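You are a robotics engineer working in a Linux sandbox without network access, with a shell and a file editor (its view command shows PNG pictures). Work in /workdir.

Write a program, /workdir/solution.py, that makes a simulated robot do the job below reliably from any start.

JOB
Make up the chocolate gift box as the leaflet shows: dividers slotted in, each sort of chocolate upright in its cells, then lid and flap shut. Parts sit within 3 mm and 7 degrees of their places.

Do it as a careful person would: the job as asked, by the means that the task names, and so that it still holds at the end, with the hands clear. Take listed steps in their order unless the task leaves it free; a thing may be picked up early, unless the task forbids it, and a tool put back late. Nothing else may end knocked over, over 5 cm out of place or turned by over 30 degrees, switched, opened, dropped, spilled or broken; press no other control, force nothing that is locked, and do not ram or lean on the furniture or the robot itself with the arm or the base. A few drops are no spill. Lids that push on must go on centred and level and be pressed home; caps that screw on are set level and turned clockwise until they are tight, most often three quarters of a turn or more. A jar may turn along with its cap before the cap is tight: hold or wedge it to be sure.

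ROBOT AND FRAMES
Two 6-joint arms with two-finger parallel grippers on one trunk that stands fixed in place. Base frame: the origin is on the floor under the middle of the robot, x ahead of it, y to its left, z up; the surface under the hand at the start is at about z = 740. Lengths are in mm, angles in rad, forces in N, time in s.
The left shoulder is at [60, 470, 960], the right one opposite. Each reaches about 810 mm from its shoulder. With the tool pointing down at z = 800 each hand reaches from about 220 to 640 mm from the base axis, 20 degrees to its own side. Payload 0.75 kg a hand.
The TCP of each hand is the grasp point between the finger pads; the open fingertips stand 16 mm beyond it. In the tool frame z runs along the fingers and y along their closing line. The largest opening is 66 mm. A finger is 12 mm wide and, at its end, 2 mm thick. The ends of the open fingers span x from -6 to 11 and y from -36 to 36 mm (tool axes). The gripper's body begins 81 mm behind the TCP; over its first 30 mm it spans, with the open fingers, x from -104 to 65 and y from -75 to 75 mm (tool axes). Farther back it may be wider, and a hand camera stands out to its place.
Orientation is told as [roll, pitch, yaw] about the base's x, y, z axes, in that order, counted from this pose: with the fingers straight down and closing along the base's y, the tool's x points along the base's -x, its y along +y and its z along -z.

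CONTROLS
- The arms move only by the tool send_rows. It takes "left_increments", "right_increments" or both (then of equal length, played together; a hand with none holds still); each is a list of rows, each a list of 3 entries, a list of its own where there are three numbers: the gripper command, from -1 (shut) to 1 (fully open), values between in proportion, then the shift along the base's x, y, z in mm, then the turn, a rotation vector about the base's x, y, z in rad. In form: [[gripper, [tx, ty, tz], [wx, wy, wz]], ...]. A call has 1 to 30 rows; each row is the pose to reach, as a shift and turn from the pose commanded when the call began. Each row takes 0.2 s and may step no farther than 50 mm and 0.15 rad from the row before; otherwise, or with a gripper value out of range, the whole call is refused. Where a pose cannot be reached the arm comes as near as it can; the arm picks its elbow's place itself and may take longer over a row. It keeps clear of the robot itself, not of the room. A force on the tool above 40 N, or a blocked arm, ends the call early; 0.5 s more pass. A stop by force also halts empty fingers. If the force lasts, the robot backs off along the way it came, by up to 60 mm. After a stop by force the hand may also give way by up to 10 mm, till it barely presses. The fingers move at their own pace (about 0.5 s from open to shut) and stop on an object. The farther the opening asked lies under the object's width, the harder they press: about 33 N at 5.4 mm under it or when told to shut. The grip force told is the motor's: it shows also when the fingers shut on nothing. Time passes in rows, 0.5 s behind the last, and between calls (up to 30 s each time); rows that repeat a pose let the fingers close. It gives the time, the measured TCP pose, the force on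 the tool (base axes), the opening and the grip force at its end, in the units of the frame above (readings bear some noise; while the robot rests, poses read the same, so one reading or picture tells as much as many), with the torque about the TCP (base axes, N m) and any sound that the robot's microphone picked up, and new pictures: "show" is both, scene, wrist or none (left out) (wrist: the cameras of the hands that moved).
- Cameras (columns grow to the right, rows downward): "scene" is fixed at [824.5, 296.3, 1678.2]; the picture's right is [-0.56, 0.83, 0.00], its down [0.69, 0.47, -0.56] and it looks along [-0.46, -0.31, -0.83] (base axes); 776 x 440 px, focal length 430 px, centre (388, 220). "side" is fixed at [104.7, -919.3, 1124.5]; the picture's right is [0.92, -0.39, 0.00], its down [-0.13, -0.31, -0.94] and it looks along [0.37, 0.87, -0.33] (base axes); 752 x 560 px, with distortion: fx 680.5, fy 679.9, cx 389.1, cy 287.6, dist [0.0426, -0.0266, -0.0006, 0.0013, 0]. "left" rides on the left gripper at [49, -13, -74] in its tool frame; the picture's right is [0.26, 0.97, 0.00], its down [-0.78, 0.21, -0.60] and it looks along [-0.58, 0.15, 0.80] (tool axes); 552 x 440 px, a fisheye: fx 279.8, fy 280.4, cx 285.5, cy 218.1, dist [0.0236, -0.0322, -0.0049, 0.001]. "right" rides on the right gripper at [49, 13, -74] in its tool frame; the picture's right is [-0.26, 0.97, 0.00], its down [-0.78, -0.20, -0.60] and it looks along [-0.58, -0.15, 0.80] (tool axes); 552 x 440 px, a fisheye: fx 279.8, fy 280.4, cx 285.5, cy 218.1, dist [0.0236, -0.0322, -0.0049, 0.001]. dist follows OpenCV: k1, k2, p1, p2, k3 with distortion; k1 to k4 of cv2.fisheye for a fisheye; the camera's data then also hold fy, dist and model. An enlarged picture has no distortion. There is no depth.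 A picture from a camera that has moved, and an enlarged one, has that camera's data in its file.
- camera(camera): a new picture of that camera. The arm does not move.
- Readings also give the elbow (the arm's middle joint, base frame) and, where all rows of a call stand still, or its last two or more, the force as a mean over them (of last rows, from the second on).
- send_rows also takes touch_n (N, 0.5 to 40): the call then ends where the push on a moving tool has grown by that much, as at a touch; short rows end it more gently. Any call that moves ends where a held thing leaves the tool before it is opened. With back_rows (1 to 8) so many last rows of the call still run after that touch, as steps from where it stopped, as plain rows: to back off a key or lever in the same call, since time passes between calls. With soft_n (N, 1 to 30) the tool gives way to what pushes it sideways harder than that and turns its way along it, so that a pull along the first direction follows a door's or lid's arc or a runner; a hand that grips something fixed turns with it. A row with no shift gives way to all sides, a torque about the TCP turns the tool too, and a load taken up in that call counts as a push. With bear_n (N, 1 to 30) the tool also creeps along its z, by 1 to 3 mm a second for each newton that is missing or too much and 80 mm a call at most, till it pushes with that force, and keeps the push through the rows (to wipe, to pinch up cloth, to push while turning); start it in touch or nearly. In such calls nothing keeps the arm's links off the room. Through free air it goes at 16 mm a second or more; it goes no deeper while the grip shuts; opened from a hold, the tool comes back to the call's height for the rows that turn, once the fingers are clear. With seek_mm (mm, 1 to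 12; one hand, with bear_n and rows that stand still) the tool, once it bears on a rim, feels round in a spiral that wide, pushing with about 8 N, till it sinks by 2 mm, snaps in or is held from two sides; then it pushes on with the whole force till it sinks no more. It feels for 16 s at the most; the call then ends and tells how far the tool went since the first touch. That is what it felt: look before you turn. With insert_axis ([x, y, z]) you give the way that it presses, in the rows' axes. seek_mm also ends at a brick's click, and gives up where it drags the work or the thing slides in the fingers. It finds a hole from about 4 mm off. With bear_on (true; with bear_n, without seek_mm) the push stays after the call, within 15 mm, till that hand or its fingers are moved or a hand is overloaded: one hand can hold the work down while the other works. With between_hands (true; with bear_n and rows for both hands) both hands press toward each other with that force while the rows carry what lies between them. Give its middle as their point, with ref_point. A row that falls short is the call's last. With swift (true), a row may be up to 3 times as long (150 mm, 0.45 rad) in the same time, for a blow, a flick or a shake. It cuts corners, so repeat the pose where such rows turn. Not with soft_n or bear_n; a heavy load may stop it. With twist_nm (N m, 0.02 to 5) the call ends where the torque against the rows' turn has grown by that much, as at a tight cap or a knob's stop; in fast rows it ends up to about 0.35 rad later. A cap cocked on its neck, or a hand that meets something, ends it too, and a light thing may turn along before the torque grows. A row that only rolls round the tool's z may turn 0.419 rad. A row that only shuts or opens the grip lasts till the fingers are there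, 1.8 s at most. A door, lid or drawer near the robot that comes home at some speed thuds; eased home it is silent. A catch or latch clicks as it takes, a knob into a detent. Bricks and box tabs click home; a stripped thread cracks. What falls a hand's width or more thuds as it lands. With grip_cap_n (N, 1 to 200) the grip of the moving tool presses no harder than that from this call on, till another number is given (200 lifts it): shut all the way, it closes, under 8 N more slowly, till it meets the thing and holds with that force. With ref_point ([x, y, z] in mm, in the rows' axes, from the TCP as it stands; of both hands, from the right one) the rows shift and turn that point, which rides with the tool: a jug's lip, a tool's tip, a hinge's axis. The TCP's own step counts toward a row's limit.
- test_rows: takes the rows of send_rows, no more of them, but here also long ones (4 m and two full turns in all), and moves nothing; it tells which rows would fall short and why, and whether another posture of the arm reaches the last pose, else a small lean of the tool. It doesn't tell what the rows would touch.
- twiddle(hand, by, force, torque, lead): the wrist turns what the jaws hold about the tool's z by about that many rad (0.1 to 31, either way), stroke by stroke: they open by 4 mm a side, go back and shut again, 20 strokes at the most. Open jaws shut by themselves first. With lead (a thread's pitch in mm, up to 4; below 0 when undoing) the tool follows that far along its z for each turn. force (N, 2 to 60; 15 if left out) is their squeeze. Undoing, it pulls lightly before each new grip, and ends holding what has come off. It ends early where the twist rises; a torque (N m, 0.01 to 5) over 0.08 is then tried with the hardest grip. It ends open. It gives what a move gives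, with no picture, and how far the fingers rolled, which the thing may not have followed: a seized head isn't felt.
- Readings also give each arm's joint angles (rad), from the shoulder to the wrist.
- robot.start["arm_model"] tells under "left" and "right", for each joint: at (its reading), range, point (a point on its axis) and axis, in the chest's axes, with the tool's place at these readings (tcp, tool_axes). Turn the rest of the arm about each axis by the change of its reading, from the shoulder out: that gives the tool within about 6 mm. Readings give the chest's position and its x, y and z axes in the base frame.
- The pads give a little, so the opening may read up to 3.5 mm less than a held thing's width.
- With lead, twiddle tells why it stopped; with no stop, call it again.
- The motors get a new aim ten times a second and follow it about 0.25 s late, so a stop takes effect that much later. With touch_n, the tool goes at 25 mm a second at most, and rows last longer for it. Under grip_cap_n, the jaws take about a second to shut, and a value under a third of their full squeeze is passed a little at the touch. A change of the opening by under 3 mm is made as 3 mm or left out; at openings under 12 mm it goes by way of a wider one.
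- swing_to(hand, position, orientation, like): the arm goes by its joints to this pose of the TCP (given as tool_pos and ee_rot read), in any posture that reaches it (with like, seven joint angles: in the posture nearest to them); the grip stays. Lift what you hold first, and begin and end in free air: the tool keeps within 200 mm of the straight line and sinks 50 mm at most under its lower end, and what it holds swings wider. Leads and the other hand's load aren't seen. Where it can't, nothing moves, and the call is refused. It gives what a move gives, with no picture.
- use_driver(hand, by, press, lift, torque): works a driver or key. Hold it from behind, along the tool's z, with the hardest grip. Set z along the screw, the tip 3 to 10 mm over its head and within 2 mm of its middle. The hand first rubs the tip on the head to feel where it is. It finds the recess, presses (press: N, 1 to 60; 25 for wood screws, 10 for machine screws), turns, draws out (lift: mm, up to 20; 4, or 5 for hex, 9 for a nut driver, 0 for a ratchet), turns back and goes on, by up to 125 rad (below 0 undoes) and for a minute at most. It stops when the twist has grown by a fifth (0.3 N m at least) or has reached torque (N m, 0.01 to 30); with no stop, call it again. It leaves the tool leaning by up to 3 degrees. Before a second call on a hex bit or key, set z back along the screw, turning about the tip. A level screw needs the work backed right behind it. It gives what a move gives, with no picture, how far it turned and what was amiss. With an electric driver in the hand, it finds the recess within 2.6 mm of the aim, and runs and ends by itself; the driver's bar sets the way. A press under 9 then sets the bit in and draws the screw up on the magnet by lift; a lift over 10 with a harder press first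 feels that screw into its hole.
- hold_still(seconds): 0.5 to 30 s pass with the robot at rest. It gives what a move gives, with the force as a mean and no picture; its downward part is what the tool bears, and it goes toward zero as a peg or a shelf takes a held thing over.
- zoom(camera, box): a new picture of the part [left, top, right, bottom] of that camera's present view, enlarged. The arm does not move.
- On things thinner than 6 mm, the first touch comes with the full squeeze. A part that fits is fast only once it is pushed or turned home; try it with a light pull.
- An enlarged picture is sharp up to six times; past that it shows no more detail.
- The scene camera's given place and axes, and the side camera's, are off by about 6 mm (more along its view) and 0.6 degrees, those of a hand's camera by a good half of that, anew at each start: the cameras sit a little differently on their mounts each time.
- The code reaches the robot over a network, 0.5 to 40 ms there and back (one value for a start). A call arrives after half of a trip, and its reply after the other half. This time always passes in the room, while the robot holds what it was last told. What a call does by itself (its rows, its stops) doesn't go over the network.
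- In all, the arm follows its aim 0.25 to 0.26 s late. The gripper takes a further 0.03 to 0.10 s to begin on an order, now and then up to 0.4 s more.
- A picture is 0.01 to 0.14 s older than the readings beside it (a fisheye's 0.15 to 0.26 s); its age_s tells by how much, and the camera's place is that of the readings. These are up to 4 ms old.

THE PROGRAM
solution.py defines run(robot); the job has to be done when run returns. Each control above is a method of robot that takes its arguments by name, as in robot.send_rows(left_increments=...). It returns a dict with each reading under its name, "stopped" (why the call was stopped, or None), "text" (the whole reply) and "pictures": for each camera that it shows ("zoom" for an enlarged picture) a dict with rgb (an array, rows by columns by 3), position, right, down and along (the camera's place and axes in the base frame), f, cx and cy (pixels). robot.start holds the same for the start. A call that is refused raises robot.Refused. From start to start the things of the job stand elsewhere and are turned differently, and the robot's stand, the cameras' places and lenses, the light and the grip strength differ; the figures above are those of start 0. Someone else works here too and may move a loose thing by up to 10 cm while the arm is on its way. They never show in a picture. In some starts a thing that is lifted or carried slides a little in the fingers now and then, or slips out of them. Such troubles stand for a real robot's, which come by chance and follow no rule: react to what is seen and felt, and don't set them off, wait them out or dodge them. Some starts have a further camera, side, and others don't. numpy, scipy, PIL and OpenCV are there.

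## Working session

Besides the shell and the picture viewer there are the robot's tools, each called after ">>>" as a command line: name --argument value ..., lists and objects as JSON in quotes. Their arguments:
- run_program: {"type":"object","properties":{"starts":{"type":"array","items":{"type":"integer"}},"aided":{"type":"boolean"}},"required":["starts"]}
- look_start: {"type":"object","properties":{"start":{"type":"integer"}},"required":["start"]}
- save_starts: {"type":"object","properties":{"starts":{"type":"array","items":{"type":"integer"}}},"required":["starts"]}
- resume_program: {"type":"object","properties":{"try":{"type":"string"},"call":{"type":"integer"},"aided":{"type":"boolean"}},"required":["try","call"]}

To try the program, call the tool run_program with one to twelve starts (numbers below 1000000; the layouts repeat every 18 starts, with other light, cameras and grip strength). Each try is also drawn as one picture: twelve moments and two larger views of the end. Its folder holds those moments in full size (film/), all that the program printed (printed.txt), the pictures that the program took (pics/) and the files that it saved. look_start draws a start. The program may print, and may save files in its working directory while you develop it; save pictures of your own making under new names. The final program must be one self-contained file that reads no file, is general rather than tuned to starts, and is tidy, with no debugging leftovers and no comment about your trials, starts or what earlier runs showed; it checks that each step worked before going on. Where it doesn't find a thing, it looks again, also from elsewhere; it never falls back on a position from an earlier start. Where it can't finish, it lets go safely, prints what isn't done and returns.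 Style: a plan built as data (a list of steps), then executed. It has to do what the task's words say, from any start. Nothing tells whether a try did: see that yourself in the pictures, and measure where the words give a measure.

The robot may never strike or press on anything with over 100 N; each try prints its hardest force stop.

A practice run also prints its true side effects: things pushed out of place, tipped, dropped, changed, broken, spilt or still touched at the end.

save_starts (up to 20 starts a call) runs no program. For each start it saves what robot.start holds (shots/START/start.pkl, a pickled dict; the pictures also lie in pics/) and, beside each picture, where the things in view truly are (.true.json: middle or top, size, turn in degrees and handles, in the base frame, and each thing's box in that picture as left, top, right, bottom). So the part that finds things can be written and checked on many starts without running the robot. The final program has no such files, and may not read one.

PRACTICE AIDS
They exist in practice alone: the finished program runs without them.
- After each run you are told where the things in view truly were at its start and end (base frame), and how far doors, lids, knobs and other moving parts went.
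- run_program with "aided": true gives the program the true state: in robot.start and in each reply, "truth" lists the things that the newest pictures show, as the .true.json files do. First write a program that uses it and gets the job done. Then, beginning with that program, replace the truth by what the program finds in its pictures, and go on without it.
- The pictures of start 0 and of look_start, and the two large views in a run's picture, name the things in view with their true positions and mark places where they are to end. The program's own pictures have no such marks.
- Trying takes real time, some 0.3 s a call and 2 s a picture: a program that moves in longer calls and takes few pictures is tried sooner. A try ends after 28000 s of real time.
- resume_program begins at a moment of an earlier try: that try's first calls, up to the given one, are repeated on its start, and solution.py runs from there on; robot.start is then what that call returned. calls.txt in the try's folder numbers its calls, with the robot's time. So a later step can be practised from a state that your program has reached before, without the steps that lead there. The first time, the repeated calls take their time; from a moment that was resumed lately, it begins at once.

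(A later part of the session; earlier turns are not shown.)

View /workdir/runs/039_start65/film.png

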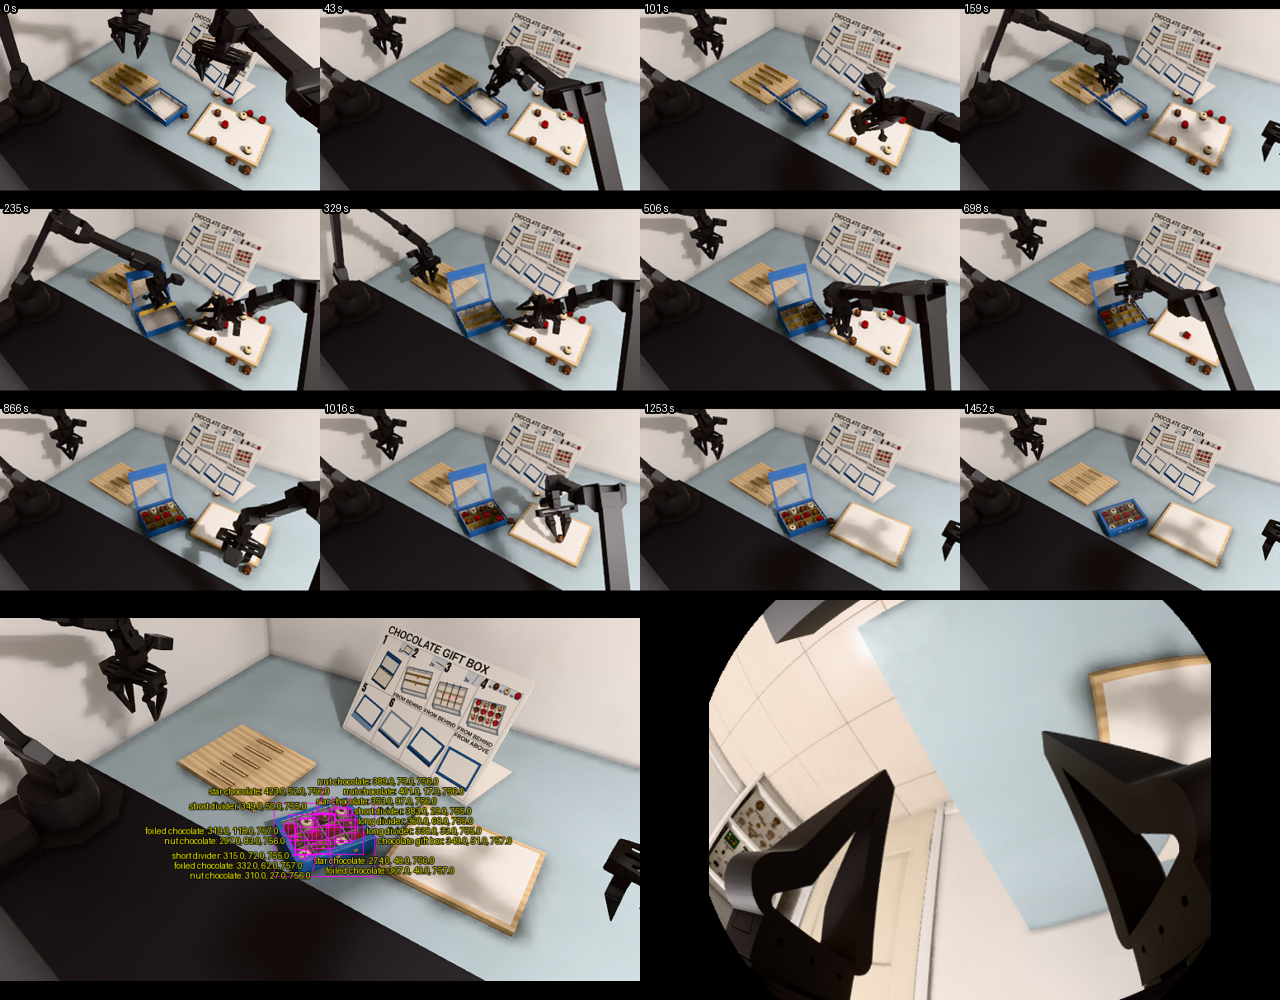

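```bash
cd /workdir && cat fin.sh && ./fin.sh && wc solution.py && grep -n 'dbg\|BOXLOG\|STRIPES\|truth\| $' solution.py | head -20; python3 -c "import ast;ast.parse(open('solution.py').read())"; sed -n 1,420p solution.py
```

```text
#!/bin/bash
# final build: no dbg lines
cd /workdir; cat src/[a-z]_*.py | grep -v '^ *dbg(' > solution.py; python3 -m py_compile solution.py && wc -l solution.py; grep -n "dbg\|BOXLOG\|truth" solution.py
2328 solution.py
"""Makes up the chocolate gift box: dividers, chocolates, lid and flap.

The arms are soft and their readings are some millimetres and degrees off, so every
fine move is steered by fitting models of the parts to the hand cameras' pictures.
Lengths are in mm, angles in rad, and poses are 4 x 4 matrices.
"""
from copy import copy
from dataclasses import dataclass, field
from functools import cached_property, lru_cache
from itertools import product

import cv2
import numpy as np
from numpy.linalg import inv, norm
from scipy import ndimage
from scipy.optimize import least_squares
from scipy.spatial.transform import Rotation

TABLE = 740.0
UP = np.array([0.0, 0.0, 1.0])


class Trouble(Exception):
    """A step did not work out; the message says what was seen."""


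# ------------------------------------------------------------------ geometry

def turn(vector):
    return cv2.Rodrigues(np.asarray(vector, float))[0]


def turn_of(matrix):
    return Rotation.from_matrix(matrix).as_rotvec()


def frame(rotation=np.eye(3), origin=(0, 0, 0)):
    pose = np.zeros(rotation.shape[:-2] + (4, 4))
    pose[..., :3, :3], pose[..., :3, 3], pose[..., 3, 3] = rotation, origin, 1
    return pose


def flat(x, y, z, yaw=0.0):
    return frame(turn([0, 0, yaw]), [x, y, z])


def nudge(six):
    return frame(turn(six[3:]), six[:3])


def six_of(pose):
    return np.r_[pose[:3, 3], turn_of(pose[:3, :3])]


def shifted(pose, shift):
    return frame(pose[..., :3, :3], pose[..., :3, 3] + shift)


def carry(pose, points):
    """Points moved by a pose, or by each of a stack of poses."""
    origin = pose[:3, 3] if pose.ndim == 2 else pose[:, None, :3, 3]
    return np.asarray(points, float) @ pose[..., :3, :3].swapaxes(-1, -2) + origin


def unit(vector):
    vector = np.asarray(vector, float)
    return vector / np.maximum(norm(vector, axis=-1, keepdims=True), 1e-9)


def yaw_of(pose):
    return np.arctan2(pose[1, 0], pose[0, 0])


def levelled(pose, height=TABLE):
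    return flat(pose[0, 3], pose[1, 3], height, yaw_of(pose))


def wrap(angle, period=2 * np.pi):
    return (angle + period / 2) % period - period / 2


def angle_between(a, b):
    return np.arccos(np.clip(unit(a) @ unit(b), -1, 1))


def turn_onto(a, b):
    """The shortest rotation that takes direction a to direction b."""
    axis = np.cross(a, b)
    if norm(axis) < 1e-9:
        axis = np.cross(a, [0.6, 0.8, 0.0])
    return turn(unit(axis) * angle_between(a, b))


def tool_turn(yaw, pitch=0.0):
    """Fingers down, looking along yaw; a positive pitch leans the wrist toward the camera's side."""
    return turn([0, 0, yaw]) @ turn([0, -pitch, 0]) @ np.diag([-1.0, 1.0, -1.0])


# ------------------------------------------------------------------ arms

UPPER_ARM, FOREARM, HAND, ELBOW_SET = 305.9, 299.6, 199.6, 0.1974
FLANGE = np.array([[0.0, 0, 1], [0, 1, 0], [-1, 0, 0]])
JOINT_LOW = np.array([-1.9, -1.0, 0.62, -1.9, 0.25, -2.95])
JOINT_HIGH = np.array([1.9, 1.19, 2.75, 1.9, 2.12, 2.95])
OPEN = 66.0


def about(axis, angles):
    """Rotations about the x, y or z axis."""
    matrix = np.zeros(np.shape(angles) + (3, 3))
    a, b = (axis + 1) % 3, (axis + 2) % 3
    matrix[..., axis, axis] = 1
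    matrix[..., a, a] = matrix[..., b, b] = np.cos(angles)
    matrix[..., b, a], matrix[..., a, b] = np.sin(angles), -np.sin(angles)
    return matrix


def forward(shoulder, joints):
    """The tool pose for six joint angles (or for a stack of them)."""
    q = np.moveaxis(joints, -1, 0)
    upper, fore = about(2, q[0]) @ about(1, q[1] + ELBOW_SET), about(2, q[0]) @ about(1, q[1] + q[2] - np.pi / 2)
    rotation = fore @ about(0, q[3]) @ about(1, q[4]) @ about(0, q[5]) @ FLANGE
    return frame(rotation, shoulder + UPPER_ARM * upper[..., 2] + FOREARM * fore[..., 0] + HAND * rotation[..., 2])


def inverse(shoulder, pose):
    """Joint angles for a tool pose (or a stack of poses), elbow up."""
    w = pose[..., :3, 3] - HAND * pose[..., :3, 2] - shoulder
    waist, level, far = np.arctan2(w[..., 1], w[..., 0]), norm(w[..., :2], axis=-1), norm(w, axis=-1)
    upper = np.arctan2(level, w[..., 2]) - np.arccos(
        np.clip((UPPER_ARM ** 2 + far ** 2 - FOREARM ** 2) / (2 * UPPER_ARM * far), -1, 1))
    bend = np.arccos(np.clip((far ** 2 - UPPER_ARM ** 2 - FOREARM ** 2) / (2 * UPPER_ARM * FOREARM), -1, 1))
    fore = about(2, waist) @ about(1, upper + bend - np.pi / 2)
    m = fore.swapaxes(-1, -2) @ pose[..., :3, :3] @ FLANGE.T
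    return np.stack([waist, upper - ELBOW_SET, bend + ELBOW_SET, np.arctan2(m[..., 1, 0], -m[..., 2, 0]),
                     np.arccos(np.clip(m[..., 0, 0], -1, 1)), np.arctan2(m[..., 0, 1], m[..., 0, 2])], -1)


def subdivide(start, goal, step=49.0, angle=0.148):
    """Poses along the straight way from start to goal, in steps that a row allows."""
    shift, swing = goal[:3, 3] - start[:3, 3], turn_of(goal[:3, :3] @ start[:3, :3].T)
    count = int(np.ceil(max(norm(shift) / step, norm(swing) / angle, 1e-3)))
    return [frame(turn(swing * k / count) @ start[:3, :3], start[:3, 3] + shift * k / count)
            for k in range(1, count + 1)]


class Arm:
    """One arm. Poses are best estimates of the true ones; joint friction is made up for."""

    def __init__(self, robot, name):
        self.robot, self.name = robot, name
        self.side = 1 if name == "left" else -1
        self.shoulder = np.add(robot.start["arm_model"][name]["point"][1], robot.start["chest position"])
        self.bias = np.zeros(6)                                 # true joints less read joints
        self.sag = np.array([0, 18, 11, 0, 0, 0]) * 1e-3        # read less commanded, mid-friction
        self.band = np.array([5, 13, 6, 2, 2, 4]) * 1e-3        # half the friction band
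        self.last_way = np.zeros(6)
        self.opening, self.cap, self.clicked = OPEN, 200, False
        self.note(robot.start)
        self.command, self.adrift = self.read, True             # adrift: the command is only guessed

    def note(self, reply):
        rotation = Rotation.from_euler("xyz", reply[self.name + "_ee_rot"]).as_matrix() @ tool_turn(0)
        self.read = frame(rotation, reply[self.name + "_tool_pos"])
        self.joints = inverse(self.shoulder, self.read)
        self.width = reply[self.name + "_width"]
        self.clicked |= "click" in reply.get("text", "")
        self.reply = reply

    @property
    def pose(self):
        return self.pose_at(self.joints)

    def pose_at(self, joints):
        return forward(self.shoulder, joints + self.bias)

    def joints_for(self, pose):
        return inverse(self.shoulder, pose) - self.bias

    def slack(self, pose):
        """How far the joints stay from their limits; below zero the pose is out of reach."""
        q = self.joints_for(pose)
        return np.minimum(q - JOINT_LOW, JOINT_HIGH - q).min(-1)

    def play(self, commands, **options):
        """Sends commanded poses as rows."""
        grip = float(np.clip(2 * self.opening / OPEN - 1, -1, 1))
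        while commands:
            rows = []
            for pose in commands[:30]:
                swing = turn_of(pose[:3, :3] @ self.command[:3, :3].T)
                if rows and (norm(swing) > 2.6 or norm(swing - rows[-1][2]) > 0.1495):
                    break
                rows.append([grip, (pose[:3, 3] - self.command[:3, 3]).tolist(), swing.tolist()])
            self.note(self.robot.send_rows(**{self.name + "_increments": rows}, **options))
            if self.reply["stopped"] or "out of reach" in self.reply["text"]:
                self.command, self.adrift = forward(self.shoulder, self.joints - self.sag), True
                self.last_way[:] = 0
                raise Trouble(f"the {self.name} arm stopped: {self.reply['stopped'] or 'out of reach'}")
            self.command, commands = commands[len(rows) - 1], commands[len(rows):]

    def anchor(self):
        """In free air, sets the robot's own command to a known pose."""
        pose = forward(self.shoulder, self.joints - self.sag)
        angles = Rotation.from_matrix(pose[:3, :3] @ tool_turn(0)).as_euler("xyz")
        self.note(self.robot.swing_to(hand=self.name, position=pose[:3, 3].tolist(), orientation=angles.tolist(),
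                                      like=list(self.reply[self.name + "_joint angles"])))
        self.command, self.adrift = pose, False

    def follow(self, path, learn=True, still=6e-4):
        """Runs through joint positions, each joint leading by its friction."""
        began, before = self.joints, self.joints
        commands = [self.command]
        way = np.zeros(6)
        for index, q in enumerate(path):
            way = np.where(abs(q - before) > still, np.sign(q - before), way)
            goals = [q - self.sag + way * self.band]
            if index == 0 and len(path) > 1:
                goals.insert(0, before - self.sag + 0.8 * way * self.band)
            for goal in goals:
                commands += subdivide(commands[-1], forward(self.shoulder, goal))
            before = q
        self.play(commands[1:] + commands[-1:] * 3)         # rest, as pictures lag behind the readings
        if learn:
            missed = np.clip(self.joints - path[-1], -0.02, 0.02) * (way != 0)
            reversed_nearby = (way * self.last_way < 0) & (abs(path[-1] - began).max() < 0.1)
            wider = np.clip(self.band - 0.15 * missed * way * reversed_nearby, 0.001, 0.02) - self.band
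            self.band += wider
            self.sag += np.where(abs(missed) > 0.008, 0.8, [0.6, 0.6, 0.5, 0.5, 0.25, 0.5]) * missed
        self.last_way = np.where(way != 0, way, self.last_way)

    def move(self, *goals, step=12.0, learn=True):
        """Goes along straight ways through the goals."""
        poses = [self.pose]
        for goal in goals:
            poses += subdivide(poses[-1], goal, step, step / 200)
        path = self.joints_for(np.array(poses[1:]))
        if (path < JOINT_LOW - 0.09).any() or (path > JOINT_HIGH + [0, 0.03, 0, 0, 0.07, 0.09]).any():
            raise Trouble(f"the {self.name} arm can't reach there")
        self.follow(path, learn)

    def error(self, goal):
        """How far the hand is from a pose: across the fingers, along them, and in angle."""
        six = six_of(inv(goal) @ self.pose)
        return np.array([norm(six[:2] + 20 * six[4:2:-1] * [1, -1]), abs(six[2]), norm(six[3:])])

    def settle(self, goal, across=1.0, along=1.5, angle=0.03, tries=4):
        """Moves, then corrects until the readings agree with the goal; the later tries ask for less."""
        for tried in range(tries):
            if (self.error(goal) < np.multiply([across, along, angle], max(1, 0.6 + 0.14 * tried))).all():
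                break
            self.move(goal)

    def grip(self, opening, cap=None, rows=3):
        self.opening = opening
        options = {}
        if cap is not None and cap != self.cap:
            self.cap, options = cap, {"grip_cap_n": cap}
        rest, read = forward(self.shoulder, self.joints - self.sag), self.read
        try:
            self.play(subdivide(self.command, rest) + [rest] * (rows - 1), **options)
        except Trouble:
            if "left the tool" not in str(self.reply["stopped"]):
                raise
            self.command = read                 # a thing slid away from the closing fingers, which ends a call
            self.play(subdivide(self.command, rest) + [rest] * (rows - 1))

    @property
    def stalled(self):
        """Whether the fingers press on something."""
        return self.width > self.opening + 0.7 and self.reply[self.name + "_gripper_force"] > 1.5


# ------------------------------------------------------------------ pictures and edge fitting

FINE_REACH = 3.5


class View:
    """An enlarged picture, with the best estimate of the camera's pose."""

    def __init__(self, picture, pose, tint):
        self.rgb = cv2.GaussianBlur(picture["rgb"].astype(np.float32), (0, 0), 0.7)
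        self.focal, self.centre = picture["f"], np.array([picture["cx"], picture["cy"]])
        self.size = np.array(self.rgb.shape[1::-1])
        self.pose = pose
        self.hidden = np.zeros(self.rgb.shape[:2], np.float32)
        red, green, blue = np.moveaxis(self.rgb, -1, 0)
        self.tone = (blue - red) / (blue + red + 12)            # blue high, gold low
        self.gilt = (blue - 0.7 * green) / 100                  # the same, but true to edges beside dark parts
        self.colour = self.rgb / 128
        self.light = np.sqrt(self.rgb.mean(-1) / 255)
        logs = np.log(self.rgb + 4)
        self.chroma = logs[..., ::2] - logs[..., 1:2] - np.float32(tint)    # red and blue over green; table: zero
        self.yellow = -self.chroma[..., 1]
        self.ruddy = self.chroma[..., 0] - 0.15 * self.yellow

    @cached_property
    def outlines(self):
        """For each colour of a chocolate, an image that rises or changes at its outline."""
        return {"cocoa": ramp(self.ruddy, 0.6, 0.15), "red": ramp(self.ruddy, 1.3, 0.5),
                "cream": np.dstack([self.light, self.chroma]), "orange": 2 * ramp(self.light, 0.8, 0.3)}

    def pixel(self, seen):
        """Pixels of points given in the camera's frame."""
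        return seen[..., :2] / np.maximum(seen[..., 2:], 3.0) * self.focal + self.centre

    def spot(self, points):
        return self.pixel(carry(inv(self.pose), points))

    def ray(self, pixels):
        return np.concatenate([(pixels - self.centre) / self.focal, np.ones_like(pixels[..., :1])], -1)

    def ground(self, pixels, height):
        """Where the pixels' rays meet a level plane."""
        rays = self.ray(np.asarray(pixels, float)) @ self.pose[:3, :3].T
        return self.pose[:3, 3] + rays * (height - self.pose[2, 3]) / np.minimum(rays[..., 2:], -1e-3)

    def plan(self, height):
        """Where each pixel's ray meets a level plane."""
        return self.ground(np.stack(np.meshgrid(*map(np.arange, self.size)), -1), height)

    def clear(self, pixels):
        inside = ((pixels > 3) & (pixels < self.size - 4)).all(-1)
        return inside & (sample(self.hidden, pixels) < 0.1)

    def hide(self, seen):
        """Marks the outline of these points, in the camera's frame, as covered."""
        if (seen[:, 2] > 3).any():
            outline = np.clip(self.pixel(seen), -2e4, 2e4).astype(np.int32)
            cv2.fillConvexPoly(self.hidden, cv2.convexHull(outline), 1.0)

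    def without(self, shapes):
        """The same picture with more things, given by their corners, marked as covered."""
        view = copy(self)
        view.hidden = self.hidden.copy()
        for corners in shapes:
            view.hide(carry(inv(self.pose), corners))
        return view


def ramp(values, low, high):
    return np.clip((values - low) / (high - low), 0, 1)


def sample(image, pixels):
    if pixels.size == 0:
        return np.zeros(pixels.shape[:-1] + image.shape[2:], np.float32)
    grid = pixels.reshape(len(pixels), -1, 2).astype(np.float32)
    values = cv2.remap(image, grid, None, cv2.INTER_LINEAR, borderMode=cv2.BORDER_REPLICATE)
    return values.reshape(pixels.shape[:-1] + image.shape[2:])


def steepest(profiles, offsets, reach):
    """Where each profile rises most (or changes most, if in colour), favouring the middle, and by how much."""
    rise, offsets = profiles[:, 4:] - profiles[:, :-4], offsets[2:-2]
    if rise.ndim == 3:
        rise = np.tanh(3 * norm(rise, axis=2)) / 3
    best = (rise * np.exp(-0.5 * (offsets / reach) ** 2))[:, 1:-1].argmax(1) + 1
    rows = np.arange(len(best))
    before, peak, after = rise[rows, best - 1], rise[rows, best], rise[rows, best + 1]
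    fine = np.clip(0.5 * (before - after) / np.minimum(before - 2 * peak + after, -1e-6), -1, 1)
    return offsets[best] + 0.5 * fine, peak


@dataclass
class Edges:
    """Points on a model's edges, with the places where a picture shows them."""
    view: View
    points: np.ndarray
    pixels: np.ndarray
    normals: np.ndarray
    expected: int

    def misses(self, pose):
        """In pixels, or in units of 0.6 mm where those are larger."""
        seen = carry(pose, self.points)
        grain = np.maximum(0.6 * self.view.focal / seen[:, 2].clip(15), 1)
        return ((self.view.pixel(seen) - self.pixels) * self.normals).sum(1) / grain

    def agreeing(self, pose):
        return int((abs(self.misses(pose)) < 1.2).sum())


def outline(view, pose, corners, spacing=3.0):
    """Points on the outline of a convex shape, their pixels and the outward normals there."""
    pixels = view.pixel(carry(pose, corners))
    hull = cv2.convexHull(pixels.astype(np.float32), returnPoints=False)[:, 0]
    ahead = np.roll(hull, -1)
    sides = pixels[ahead] - pixels[hull]
    run = np.r_[0, np.cumsum(norm(sides, axis=1))]
    side, share = np.divmod(np.interp(np.arange(0.5, run[-1], spacing), run, np.arange(len(run))), 1)
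    side = side.astype(int)
    points = corners[hull[side]] + (corners[ahead[side]] - corners[hull[side]]) * share[:, None]
    return points, view.pixel(carry(pose, points)), unit(sides[side, ::-1] * [1, -1])


def find_edges(view, image, points, pixels, normals, reach, least):
    """Looks along each normal for the place where the image rises."""
    offsets = np.arange(-reach - 2, reach + 2.01, 0.5)
    profiles = sample(image, pixels[:, None] + normals[:, None] * offsets[:, None])
    offset, rise = steepest(profiles, offsets, reach)
    found = rise > least
    return Edges(view, points[found], (pixels + normals * offset[:, None])[found], normals[found], len(points))


def fit(place, find, spread, reaches):
    """Fits parameters so that models lie on their edges.

    place(x) gives the models' poses in their cameras, and find(poses, reach) their edges; spread is
    how far each parameter may be off. Returns the parameters, their uncertainty and the edges.
    """
    spread = np.asarray(spread, float)
    x = np.zeros(len(spread))
    for reach in reaches:
        found = find(place(x * spread), reach)
        scale = max(0.5, reach / 8)

        def misses(x):
            return np.concatenate([edges.misses(pose) for edges, pose in zip(found, place(x * spread))]) / scale
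```

```bash
cd /workdir && sed -n 420,900p solution.py
```

```text
            return np.concatenate([edges.misses(pose) for edges, pose in zip(found, place(x * spread))]) / scale

        gaps = misses(x)
        slopes = np.stack([(misses(x + 1e-3 * way) - gaps) / 1e-3 for way in np.eye(len(x))], 1)
        step = np.zeros(len(x))
        for stage in (3, 2, 1, 1, 1, 1):
            weights = 0.3 / (1 + ((gaps + slopes @ step) / stage) ** 2)
            certainty = slopes.T @ (slopes * weights[:, None]) + np.eye(len(x))
            step = -np.linalg.solve(certainty, slopes.T @ (gaps * weights) + x)
        x += step
    return x * spread, np.sqrt(np.diag(inv(certainty))) * spread, found


def narrowing(reach):
    """Search reaches in pixels, from wide to fine."""
    reaches = [FINE_REACH, 3.0]
    while reaches[0] < reach:
        reaches.insert(0, min(reaches[0] * 1.7, reach))
    return reaches[:1] + reaches


# ------------------------------------------------------------------ the box and its dividers

BLUE, PLAIN, GOLD = 1, 0, -1


@dataclass
class Solid:
    """Blocks (low and high corner), the tone of their faces along x, y and z, and points on edges."""
    blocks: np.ndarray
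    tones: np.ndarray
    points: np.ndarray
    directions: np.ndarray

    def cast(self, pose, rays):
        """Distance along each camera ray, and the tone that it meets."""
        eye, rays = inv(pose)[:3, 3], rays @ pose[:3, :3]
        crossings = (self.blocks - eye)[None] / np.where(abs(rays) < 1e-9, 1e-9, rays)[:, None, None]
        entries = crossings.min(2)
        near, far = entries.max(2), crossings.max(2).min(2)
        near = np.where((far >= near) & (near > 0), near, np.inf)
        rows, block = np.arange(len(rays)), near.argmin(1)
        tone = self.tones[block, entries[rows, block].argmax(1)]
        return near[rows, block], np.where(np.isfinite(near[rows, block]), tone, PLAIN)


def solid(blocks, tones, outlines, spacing=4.0):
    points, directions = [], []
    for outline in outlines:
        for a, b in zip(np.array(outline, float), np.array(outline[1:], float)):
            count = max(2, int(norm(b - a) / spacing))
            points += [a + (b - a) * (k + 1) / (count + 1) for k in range(count)]
            directions += [unit(b - a)] * count
    return Solid(np.array(blocks, float), np.array([np.broadcast_to(tone, 3) for tone in tones]),
                 np.array(points), np.array(directions))


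def ring(x, y, wide, low, high):
    """The four blocks of a rectangular frame."""
    return [[[-x, -y, low], [x, wide - y, high]], [[-x, y - wide, low], [x, y, high]],
            [[-x, -y, low], [wide - x, y, high]], [[x - wide, -y, low], [x, y, high]]]


def loop(x, y, z):
    return [[x, y, z], [x, -y, z], [-x, -y, z], [-x, y, z], [x, y, z]]


# The box's frame: origin on the table, x along its length, y toward the hinge.
HALF_X, HALF_Y, RIM, WALL, LINER_TOP, FLOOR, PITCH = 87.0, 66.65, 34.6, 3.0, 25.8, 3.8, 40.8
BOX = solid(ring(HALF_X, HALF_Y, WALL, 0, RIM) + ring(HALF_X - WALL, HALF_Y - WALL, 3.2, 0, LINER_TOP)
            + [[[WALL - HALF_X, WALL - HALF_Y, 0], [HALF_X - WALL, HALF_Y - WALL, FLOOR]]],
            [BLUE] * 4 + [PLAIN] * 5,
            [loop(HALF_X, HALF_Y, RIM)[:4], loop(HALF_X, HALF_Y, 0), loop(HALF_X - WALL, HALF_Y - WALL, RIM),
             loop(HALF_X - WALL, HALF_Y - WALL, LINER_TOP)]
            + [[[x, y, 0], [x, y, RIM]] for x, y, _ in loop(HALF_X, HALF_Y, 0)[:4]])
LID = solid(ring(HALF_X, HALF_Y, 9.0, 0, 3.4), [(PLAIN, PLAIN, BLUE)] * 4,
            [loop(x, y, z) for x, y in ((HALF_X, HALF_Y), (HALF_X - 9, HALF_Y - 9)) for z in (0, 3.4)], 8.0)
FLAP = solid([[[-86, -31, 0], [86, 0, 2.5]]], [BLUE],
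             [[[-86, 0, z], [-86, -31, z], [86, -31, z], [86, 0, z]] for z in (0, 2.5)], 8.0)
LID_OPEN, FLAP_SHUT = 2.09, np.pi / 2


def lid_pose(angle):
    return nudge([0, HALF_Y, RIM + 0.4, -angle, 0, 0]) @ flat(0, -HALF_Y, 0)


def flap_pose(lid_angle, angle):
    return lid_pose(lid_angle) @ nudge([0, -HALF_Y, 1.5, angle, 0, 0])


def solid_edges(view, model, pose, reach, beside=()):
    """Finds a solid's visible edges between different tones; beside lists other (solid, pose) pairs.

    Within a short reach any change of colour counts: that is more exact, and gold looks pale at a glancing angle.
    """
    def cast(rays):
        distances, tones = np.transpose([other.cast(where, rays) for other, where in ((model, pose), *beside)],
                                        (1, 0, 2))
        return distances.min(0).clip(0, 1e4), tones[distances.argmin(0), np.arange(len(rays))]

    seen = carry(pose, model.points)
    pixels = view.pixel(seen)
    normals = unit(view.pixel(carry(pose, model.points + 0.1 * model.directions)) - pixels)[:, ::-1] * [1, -1]
    keep = np.flatnonzero((seen[:, 2] > 15) & view.clear(pixels))
    keep = keep[cast(seen[keep])[0] > 1 - 0.4 / seen[keep, 2]]
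    points, pixels, normals = model.points[keep], pixels[keep], normals[keep]
    jump, step = np.subtract(cast(view.ray(pixels + 1.2 * normals)), cast(view.ray(pixels - 1.2 * normals)))
    shown, image = step != 0, view.gilt if GOLD in model.tones else view.tone
    if reach <= FINE_REACH:
        shown, image = shown | (abs(jump) > 4) & (GOLD in model.tones), view.colour
    return find_edges(view, image, points[shown], pixels[shown],
                      (normals * np.where(step < 0, -1, 1)[:, None])[shown], reach, 0.09)


def divider_solid(half, notches, notches_up):
    """A divider, with its origin in the middle of its lower edge and x along it."""
    mouth, back = (DIVIDER_HIGH, 0.0) if notches_up else (0.0, DIVIDER_HIGH)
    middle = DIVIDER_HIGH / 2
    ends = [-half] + [x + side * 1.6 for x in notches for side in (-1, 1)] + [half]
    teeth = list(zip(ends[::2], ends[1::2]))
    blocks = [np.sort([[a, -SKIN, z], [b, SKIN, middle]], 0)
              for a, b, z in [(-half, half, back)] + [(a, b, mouth) for a, b in teeth]]
    profile = [(x, z) for a, b in teeth for x, z in ((a, middle), (a, mouth), (b, mouth), (b, middle))]
    profile = [(-half, back)] + profile[1:-1] + [(half, back), (-half, back)]
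    return solid(blocks, [(PLAIN, GOLD, PLAIN)] * len(blocks),
                 [[[x, y, z] for x, z in profile] for y in (-SKIN, SKIN)], 3.5)


DIVIDER_HIGH, SKIN = 22.0, 1.35         # height, and half the thickness
DIVIDER_HALF = {"long": 83.5, "short": 63.1}
DIVIDERS = {"long": divider_solid(DIVIDER_HALF["long"], (-PITCH, 0, PITCH), True),
            "short": divider_solid(DIVIDER_HALF["short"], (-PITCH / 2, PITCH / 2), False)}
SLOTS = ([("long", flat(0, y * PITCH, FLOOR)) for y in (0.5, -0.5)]
         + [("short", flat(x * PITCH, 0, FLOOR, np.pi / 2)) for x in (1, 0, -1)])
# The leaflet's pattern, seen from above with the hinge at the top.
PATTERN = [["foil", "star", "nut", "star"],
           ["nut", "foil", "foil", "nut"],
           ["star", "nut", "star", "foil"]]
CELLS = [(sort, np.array([(column - 1.5) * 41, (1 - row) * 41, FLOOR]))
         for row, sorts in enumerate(PATTERN) for column, sort in enumerate(sorts)]


def all_edges(view, parts, reach, count=None):
    """Edges of the first so many (solid, pose) pairs, where the others don't cover them."""
    return [solid_edges(view, model, pose, reach, parts[:k] + parts[k + 1:])
            for k, (model, pose) in enumerate(parts[:count])]


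def share_agreeing(found, poses):
    return sum(edges.agreeing(pose) for edges, pose in zip(found, poses)) / max(sum(e.expected for e in found), 40)


def box_guesses(view, around, within):
    """The likeliest poses of the open box, from the picture's blue parts."""
    blue = ((view.tone > 0.33) & (view.hidden == 0)).astype(np.uint8)
    scale = view.focal / max(view.pose[2, 3] - TABLE, 150)
    near = np.exp(-0.5 * (cv2.distanceTransform(1 - blue, cv2.DIST_L2, 3) / (7 * scale)) ** 2)
    likely = np.where(view.hidden > 0, 0.35, near).astype(np.float32)
    likely[[0, -1]] = likely[:, [0, -1]] = 0.25
    unlikely = cv2.GaussianBlur(blue.astype(np.float32), (0, 0), 3 * scale)
    rim = solid([], [], [loop(HALF_X - 2, HALF_Y - 2, RIM - 3)], 20).points
    flap = [[x, -16, 0] for x in range(-75, 76, 25)]
    painted = np.vstack([rim, carry(lid_pose(LID_OPEN), rim * [1, 1, 0]), carry(flap_pose(LID_OPEN, 0), flap)])
    middle = np.array([[x, y, 0] for x in (-50, -17, 17, 50) for y in (-30, 0, 30)])
    bare = np.vstack([middle + 25 * UP, carry(lid_pose(LID_OPEN), middle),
                      solid([], [], [loop(HALF_X + 22, HALF_Y + 22, 15)[:4]], 45).points])
    steps = np.arange(-within, within + 1, 9.0)
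    places = np.array([[around[0] + x, around[1] + y, TABLE] for x, y in product(steps, steps)])
    best = []
    for yaw in np.radians(np.arange(0, 360, 6)):
        score = sum(weight * sample(image, view.spot(places[:, None] + points @ about(2, yaw).T)).mean(1)
                    for weight, image, points in ((1, likely, painted), (-0.8, unlikely, bare)))
        best.append((score.max(), flat(*places[score.argmax()], yaw)))
    scores = np.array([score for score, _ in best])
    peaks = np.flatnonzero(scores >= ndimage.maximum_filter1d(scores, 7, mode="wrap"))
    return [best[k][1] for k in sorted(peaks, key=lambda k: -scores[k])[:3]]


# ------------------------------------------------------------------ chocolates

HEIGHT = {"foil": 27.0, "star": 25.0, "nut": 24.0}
RADIUS, CUP_TOP = 13.5, 10.7
CIRCLE = np.stack([np.cos(np.arange(24) * np.pi / 12), np.sin(np.arange(24) * np.pi / 12)], 1)


def lathed(*profile):
    return np.array([[*(radius * way), z] for radius, z in profile for way in CIRCLE])


# Each sort as convex pieces from the bottom up: (colour, corners).
CUP = ("cocoa", lathed((13.25, 0), (14.8, CUP_TOP)))
SHOULDERS = {"foil": (11.05, 25.15), "star": (11.95, 24.65), "nut": (RADIUS, 21.65)}     # the rims of the top faces
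PIECES = {"foil": [CUP, ("red", lathed((RADIUS, CUP_TOP), (RADIUS, 19.9), SHOULDERS["foil"], (1, 26.9)))],
          "star": [CUP, ("cream", lathed((RADIUS, CUP_TOP), (RADIUS, 22.6), SHOULDERS["star"])),
                   ("star", lathed((4.5, 25.5)))],
          "nut": [CUP, ("cocoa", lathed((RADIUS, CUP_TOP), SHOULDERS["nut"], (3, 23.5))),
                  ("orange", lathed((3.9, 23.8), (2.9, 26), (1, 27)))]}
SOLES = {"foil": lathed((13, 0)), "star": lathed((10.5, 0)), "nut": lathed((10.5, 0))}
FACES = {"foil": [("red", lathed((3, 26.5), (8, 25.7)))],           # the colours of each sort's top
         "star": [("cream", lathed((10, 24.7))), ("star", lathed((1, 25.3), (2.5, 25.3)))],
         "nut": [("cocoa", lathed((8, 22.6))), ("orange", lathed((1, 26.8), (2, 26.4)))]}
POSTURES = ([np.eye(3), about(0, np.pi)]
            + [about(2, yaw) @ about(1, np.pi / 2) for yaw in np.radians(np.arange(0, 360, 22.5))])


@dataclass(eq=False)
class Chocolate:
    """The pose has its origin under the cup and z toward the top."""
    sort: str
    pose: np.ndarray

    @property
    def middle(self):
        return carry(self.pose, [0, 0, HEIGHT[self.sort] / 2])

    @property
    def axis(self):
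        return self.pose[:3, 2]

    def hull(self, margin=0.5):
        """Corners round it, in its own frame."""
        return lathed((RADIUS + margin, -margin), (RADIUS + margin, HEIGHT[self.sort] + margin))


def resting(sort, posture, place):
    """The pose of a chocolate that rests in this posture with its middle over a point of its support."""
    half = HEIGHT[sort] / 2
    return frame(posture, place + UP * (half if abs(posture[2, 2]) > 0.7 else RADIUS) - half * posture[:, 2])


def layers(sort, pose):
    """A chocolate's pieces from the back to the front, for a pose in the camera's frame."""
    height = inv(pose)[2, 3]
    cup, body, *garnish = PIECES[sort]
    if height > CUP_TOP + 8:
        return [cup, body] + garnish * int(height > 45 or sort == "nut")
    return garnish * (sort == "nut") + [body, cup] + [(sort + " sole", SOLES[sort])] * int(height < -8)


def colour_evidence(view):
    """For each colour of a chocolate, how much each pixel speaks for it rather than for the background."""
    red, dark = ramp(view.ruddy, 0.85, 1.15), ramp(view.light, 0.62, 0.48)
    thin = cv2.morphologyEx(view.light, cv2.MORPH_BLACKHAT, np.ones((9, 9)))      # blur thins the colour of dark lines
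    cocoa = ramp(view.ruddy + 0.1 * dark + 0.5 * thin, 0.32, 0.46) * (1 - red)
    bright = ramp(view.light, 0.42, 0.55) * (1 - cocoa) * (1 - red)
    cream = bright * ramp(view.yellow + 0.4 * ramp(view.light, 0.85, 1.05) ** 2, 0.13, 0.25) * ramp(view.yellow, 0.8, 0.55)
    orange = (ramp(view.light + 0.14 * ramp(view.yellow, 0.8, 1.3), 0.38, 0.48)     # in shadow it is dim but still yellow
              * ramp(view.yellow, 0.45, 0.62) * ramp(view.ruddy, 0.55, 0.42))
    maps = {"cocoa": 1.8 * cocoa + 0.8 * red - 0.8 - 1.5 * orange, "red": 2.2 * red + 0.8 * cocoa - 1 - 1.5 * orange,
            "cream": 0.9 * cream - 0.3 - 0.6 * np.maximum(cocoa, red), "orange": 5 * orange - 1,
            "star": 3 * np.maximum(cocoa, red) - 0.5,
            "foil sole": 1.5 * np.maximum(cocoa, red) - 0.6, "star sole": np.maximum(cream, 1.3 * cocoa) - 0.4,
            "around": -np.maximum(cocoa, red)}
    maps["nut sole"] = maps["cocoa"]
    return {colour: (image * (view.hidden == 0)).astype(np.float32) for colour, image in maps.items()}


def painted(view, sort, pose, size, to_patch):
    """Masks of the colours that a chocolate shows in a patch of the picture."""
    labels, pieces = np.zeros((size, size), np.uint8), layers(sort, pose)
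    for number, (_, corners) in enumerate(pieces, 1):
        pixels = 16 * to_patch(view.pixel(carry(pose, corners)))
        cv2.fillConvexPoly(labels, cv2.convexHull(pixels.astype(np.int32)), number, shift=4)
    inside = (labels > 0).astype(np.float32)
    around = cv2.dilate(inside, np.ones((9, 9))) - cv2.dilate(inside, np.ones((3, 3)))
    return [("around", around)] + [(colour, inside * (labels == number)) for number, (colour, _) in enumerate(pieces, 1)]


def match_chocolate(view, evidence, guesses, within):
    """Slides each guess over the picture; returns (score, chocolate) pairs, the best first. A fair score is 0.5."""
    seen = carry(inv(view.pose), guesses[0].middle)
    way = unit(seen)
    across = unit(np.cross([0, 1, 0], way))
    axes = np.stack([across, np.cross(way, across)])
    pixel = view.pixel(seen)
    stretch = (view.pixel(seen + axes) - pixel)                     # pixels for each mm across the view
    steps = np.arange(-24 - within, 24.5 + within)
    grid = pixel + np.stack(np.meshgrid(steps, steps), -1) @ stretch
    patches = {colour: sample(image, grid) * view.clear(grid) for colour, image in evidence.items()}
    to_patch = lambda pixels: (pixels - pixel) @ inv(stretch) + 24
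    matches = []
    for guess in guesses:
        masks = painted(view, guess.sort, inv(view.pose) @ guess.pose, 49, to_patch)
        scores = sum(cv2.matchTemplate(patches[colour], mask, cv2.TM_CCORR) for colour, mask in masks) / 600
        shift = (np.array(np.unravel_index(scores.argmax(), scores.shape))[::-1] - within) @ axes @ view.pose[:3, :3].T
        sight = guess.middle + shift - view.pose[:3, 3]
        level = shift - sight * shift[2] / min(sight[2], -0.3 * norm(sight))
        matches.append((scores.max(), Chocolate(guess.sort, shifted(guess.pose, level))))
    return sorted(matches, key=lambda match: -match[0])


def face_score(view, evidence, chocolate):
    """Above zero where a picture shows the colours of this chocolate's top."""
    return min(sample(evidence[colour], view.spot(carry(chocolate.pose, points))).mean()
               for colour, points in FACES[chocolate.sort])


def inside_by(hull, pixels):
    return np.array([cv2.pointPolygonTest(hull, tuple(pixel), True) for pixel in pixels])


def chocolate_edges(view, sort, pose, reach, above=-1.0):
    """The outlines of a chocolate's pieces, where a picture shows them; from far off they are told by their colours."""
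    spacing = max(1.5, 0.8 * view.focal / pose[2, 3])
    fine = reach <= 1.3 * spacing + 2
    pieces = [piece for piece in layers(sort, pose) if piece[0] in view.outlines]
    hulls = [cv2.convexHull(view.pixel(carry(pose, corners)).astype(np.float32)) for _, corners in pieces]
    found = []
    for k, (colour, corners) in enumerate(pieces):
        points, pixels, normals = outline(view, pose, corners, spacing)
        over = [inside_by(hull, pixels) > -1 for hull in hulls]
        shown = view.clear(pixels) & ~np.any(over[k + 1:], 0) & (points[:, 2] > above)
        kinds = [(view.outlines[colour], shown)]
        if colour == "cocoa" and k:
            inner = shown & np.any(over[:k], 0)
            kinds = [(view.outlines[colour], shown & ~inner)] + [(view.colour, inner)] * (sort != "nut")
        found += [find_edges(view, view.colour if fine else image, points[where], pixels[where], normals[where], reach, 0.06)
                  for image, where in kinds]
    expected = sum(edges.expected for edges in found)
    if fine and inv(pose)[2, 3] > 50:
        points, pixels, normals = outline(view, pose, lathed(SHOULDERS[sort]), spacing)
        inner = view.clear(pixels) & (inside_by(hulls[1], pixels) > reach + 1)
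        found.append(find_edges(view, view.colour, points[inner], pixels[inner], normals[inner], reach, 0.035))
        expected += len(found[-1].points)
    return Edges(view, *(np.vstack([getattr(edges, name) for edges in found])
                         for name in ("points", "pixels", "normals")), expected)


def fit_chocolate(view, guess, spread, axes=np.eye(3), above=-1.0, reach=2.5):
    """Fits a chocolate's outlines above a height. Spread: how far it may be off along and about the axes."""
    def moved(x):
        return frame(turn(axes @ x[3:]), guess.middle + axes @ x[:3]) @ shifted(guess.pose, -guess.middle)

    scale = view.focal / norm(guess.middle - view.pose[:3, 3])
    x, _, found = fit(lambda x: [inv(view.pose) @ moved(x)],
                      lambda poses, reach: [chocolate_edges(view, guess.sort, poses[0], reach, above)],
                      spread, narrowing(max(reach * scale, 4)))
    return Chocolate(guess.sort, moved(x)), share_agreeing(found, [inv(view.pose) @ moved(x)])


def wrong_end(view, each):
    """Whether a foiled chocolate shows the camera its other end: the top is plain red, the sole striped or brown."""
    facing = each.axis @ unit(view.pose[:3, 3] - each.middle)
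    ring = about(2, np.arange(192) * np.pi / 96) @ [8.0, 0.0, 26.0 * (facing > 0)]
    pixels = view.spot(carry(each.pose, ring))
    pixels = pixels[view.clear(pixels)]
    if each.sort != "foil" or abs(facing) < 0.5 or len(pixels) < 100:
        return False
    ruddy = sample(view.ruddy, pixels)
    plain_red = np.median(ruddy) - 2 * np.median(abs(ruddy - np.roll(ruddy, 4))) > 1.4
    return plain_red != (facing > 0)


def rest_guesses(places):
    return [Chocolate(sort, resting(sort, posture, place)) for place in places for sort in HEIGHT for posture in POSTURES]


def rank_chocolates(view, places, within, in_box=False):
    """The chocolates that a close picture may show near these points of support: (merit, chocolate), the best first."""
    def judged(guess, reach):
        spread = [5, 5, 1.5 if in_box else 8, 0.06, 0.06, 0.3 if abs(guess.axis[2]) < 0.7 else 0.01]
        cup_in_the_dark = in_box and guess.axis[2] > 0.7
        each, share = fit_chocolate(view, guess, spread, above=(CUP_TOP + 1) * cup_in_the_dark - 0.5, reach=reach)
        score = match_chocolate(view, evidence, [each], 1)[0][0] - 0.45 * wrong_end(view, each)
        return (score + 2.5 * share) * (share > 0.45), each

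    evidence, rivals = colour_evidence(view), []
    matches = match_chocolate(view, evidence, rest_guesses(places), within)
    for score, each in matches:
        if score > max(0.15, matches[0][0] - 0.45) and len(rivals) < 7 and not any(
                each.sort == rival.sort and each.axis @ rival.axis > 0.6 for rival in rivals):
            rivals.append(each)
    fits = [judged(each, 2.5) for each in rivals]
    if fits:                            # a highlight can lead a fit astray, so all start once more from the best
        middle = max(fits, key=lambda each: each[0])[1].middle
        fits += [judged(Chocolate(each.sort, shifted(each.pose, middle - each.middle)), 1.0) for each in rivals]
    return sorted(fits, key=lambda each: -each[0])


def identify(view, places, within, in_box=False):
    """The chocolate that a close picture shows near one of these points of support, or None."""
    return next((each for merit, each in rank_chocolates(view, places, within, in_box) if merit > 1.9), None)


def chocolate_marks(view, evidence):
    """Points of the table near which a picture shows chocolate colours."""
    x, y = np.meshgrid(np.arange(180, 740, 3.0), np.arange(-600, 600, 3.0))
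    points = np.stack([x, y, np.full_like(x, TABLE + 20)], -1)
    pixels, depth = view.spot(points), carry(inv(view.pose), points)[..., 2]
    brown = sample(np.maximum(evidence["cocoa"], evidence["red"]), pixels) > 0
    seen = view.clear(pixels) & (depth > 50) & (view.focal > 0.45 * depth) & (x > 200)
    strength = cv2.GaussianBlur(np.float32(brown & seen), (0, 0), 2.3)
    return points[(strength > 0.05) & (strength >= ndimage.maximum_filter(strength, 7))]


# ------------------------------------------------------------------ hands

TIP = 16.0
# A finger's cross sections: z, then its span along x, then its span outward from the opening.
FINGER = np.array([[TIP, -5, 5, 0, 1.7], [-4, -12.1, 8.7, 2, 11.3], [-22, -17, 15, 3.5, 20],
                   [-42, -23, 21, 5, 32], [-80, -23, 21, 5, 30]])
# The rest of the gripper as balls (centre, radius): rail, camera, rear block, housing.
BODY = np.array([[x, y, -96, 16] for x in (-10, 10) for y in range(-62, 63, 31)]
                + [[58, -13, -86, 20], [58, 13, -86, 20], [35, 0, -105, 22], [-48, 0, -112, 22]]
                + [[x, y, z, 18] for x, z in ((-82, -112), (-108, -128), (-92, -145)) for y in (-9, 9)]
                + [[0, 0, z, 42] for z in (-140, -175, -210)], float)
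BODY_BLOCKS = np.array([[[-24, -75, -115], [24, 75, -80]], [[20, -28, -115], [76, 28, -70]],
                        [[-126, -26, -160], [-30, 26, -95]], [[-42, -42, -260], [42, 42, -115]]], float)
CLEAR_VIEW = unit([-0.12, 0, 1])        # the middle of what the camera sees past the fingers


def finger_corners(side, opening, sections):
    return np.array([[x, side * (opening / 2 + y), z] for z, x0, x1, y0, y1 in sections
                     for x in (x0, x1) for y in (y0, y1)])


def block_corners(block):
    return np.array(list(product(*block.T)))


@lru_cache(64)
def finger_balls(opening):
    """The fingers as points on the outer edges of their ends, and as balls farther back."""
    balls = []
    for side, z in product((-1, 1), (*range(16, 1, -1), -1, -6, -13, -22, -36, -52)):
        x0, x1, y0, y1 = (np.interp(-z, -FINGER[:, 0], column) for column in FINGER.T[1:])
        radius = (y1 - y0) / 2 * (z < 0)
        balls += [[x, side * (opening / 2 + y1 - radius), z, radius]
                  for x in np.linspace(x0 + 0.7 * radius, x1 - 0.7 * radius, 3 if z < 0 or z % 3 == 1 else 2)]
    return np.array(balls)


def gripper_balls(opening):
    """The gripper, with a margin round its body."""
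    return np.vstack([finger_balls(opening), BODY + [0, 0, 0, 3]])


def balls_along(lines, radius, spacing):
    points = solid([], [], lines, spacing).points
    return np.c_[np.vstack([points, *lines]), np.full(len(points) + sum(map(len, lines)), radius)]


def camera_pose(picture):
    u, _, v = np.linalg.svd(np.stack([picture[axis] for axis in ("right", "down", "along")], 1))
    return frame(u @ v, picture["position"])


class Hand(Arm):
    """An arm with its gripper and camera."""

    def __init__(self, robot, name):
        super().__init__(robot, name)
        picture = robot.start["pictures"][name]
        self.lens = inv(self.read) @ camera_pose(picture)           # the camera in the tool
        self.fisheye = picture["f"], np.array([picture["cx"], picture["cy"]]), picture["rgb"].shape[1::-1]
        self.tint = np.zeros(2)                                     # the table's colour in this camera
        self.doubt = 0.0                                            # how far it may be from where it is thought to be
        self.take(None)

    def take(self, thing, pose=None, balls=np.zeros((0, 4))):
        """Notes what the hand holds, its pose in the tool, and its shape as balls."""
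        self.held, self.hold, self.held_balls = thing, pose, balls

    def balls(self, opening=None):
        load = [] if self.held is None else [np.c_[carry(self.hold, self.held_balls[:, :3]), self.held_balls[:, 3]]]
        return np.vstack([finger_balls(self.width if opening is None else opening), BODY, *load]) + [0, 0, 0, self.doubt]

    def blocks(self, pose):
        """The gripper as obstacles for the other hand."""
        wide = self.width / 2 + 32
        return [(pose, block, False) for block in (*BODY_BLOCKS, np.array([[-23, -wide, -80], [21, wide, TIP]]))]

    def shapes(self):
        """The gripper as convex pieces, in the tool's frame."""
        return ([finger_corners(side, self.width, FINGER[k:k + 2]) for side in (-1, 1) for k in range(len(FINGER) - 1)]
                + [block_corners(block) for block in BODY_BLOCKS])

    def look(self, points):
        """An enlarged picture that holds as much of these points as the camera sees."""
        seen = carry(inv(self.pose @ self.lens), points)
        window = np.clip(seen[:, :2] / np.maximum(seen[:, 2:], 1), [-1.05, -1.3], [1.05, 0.75])
```

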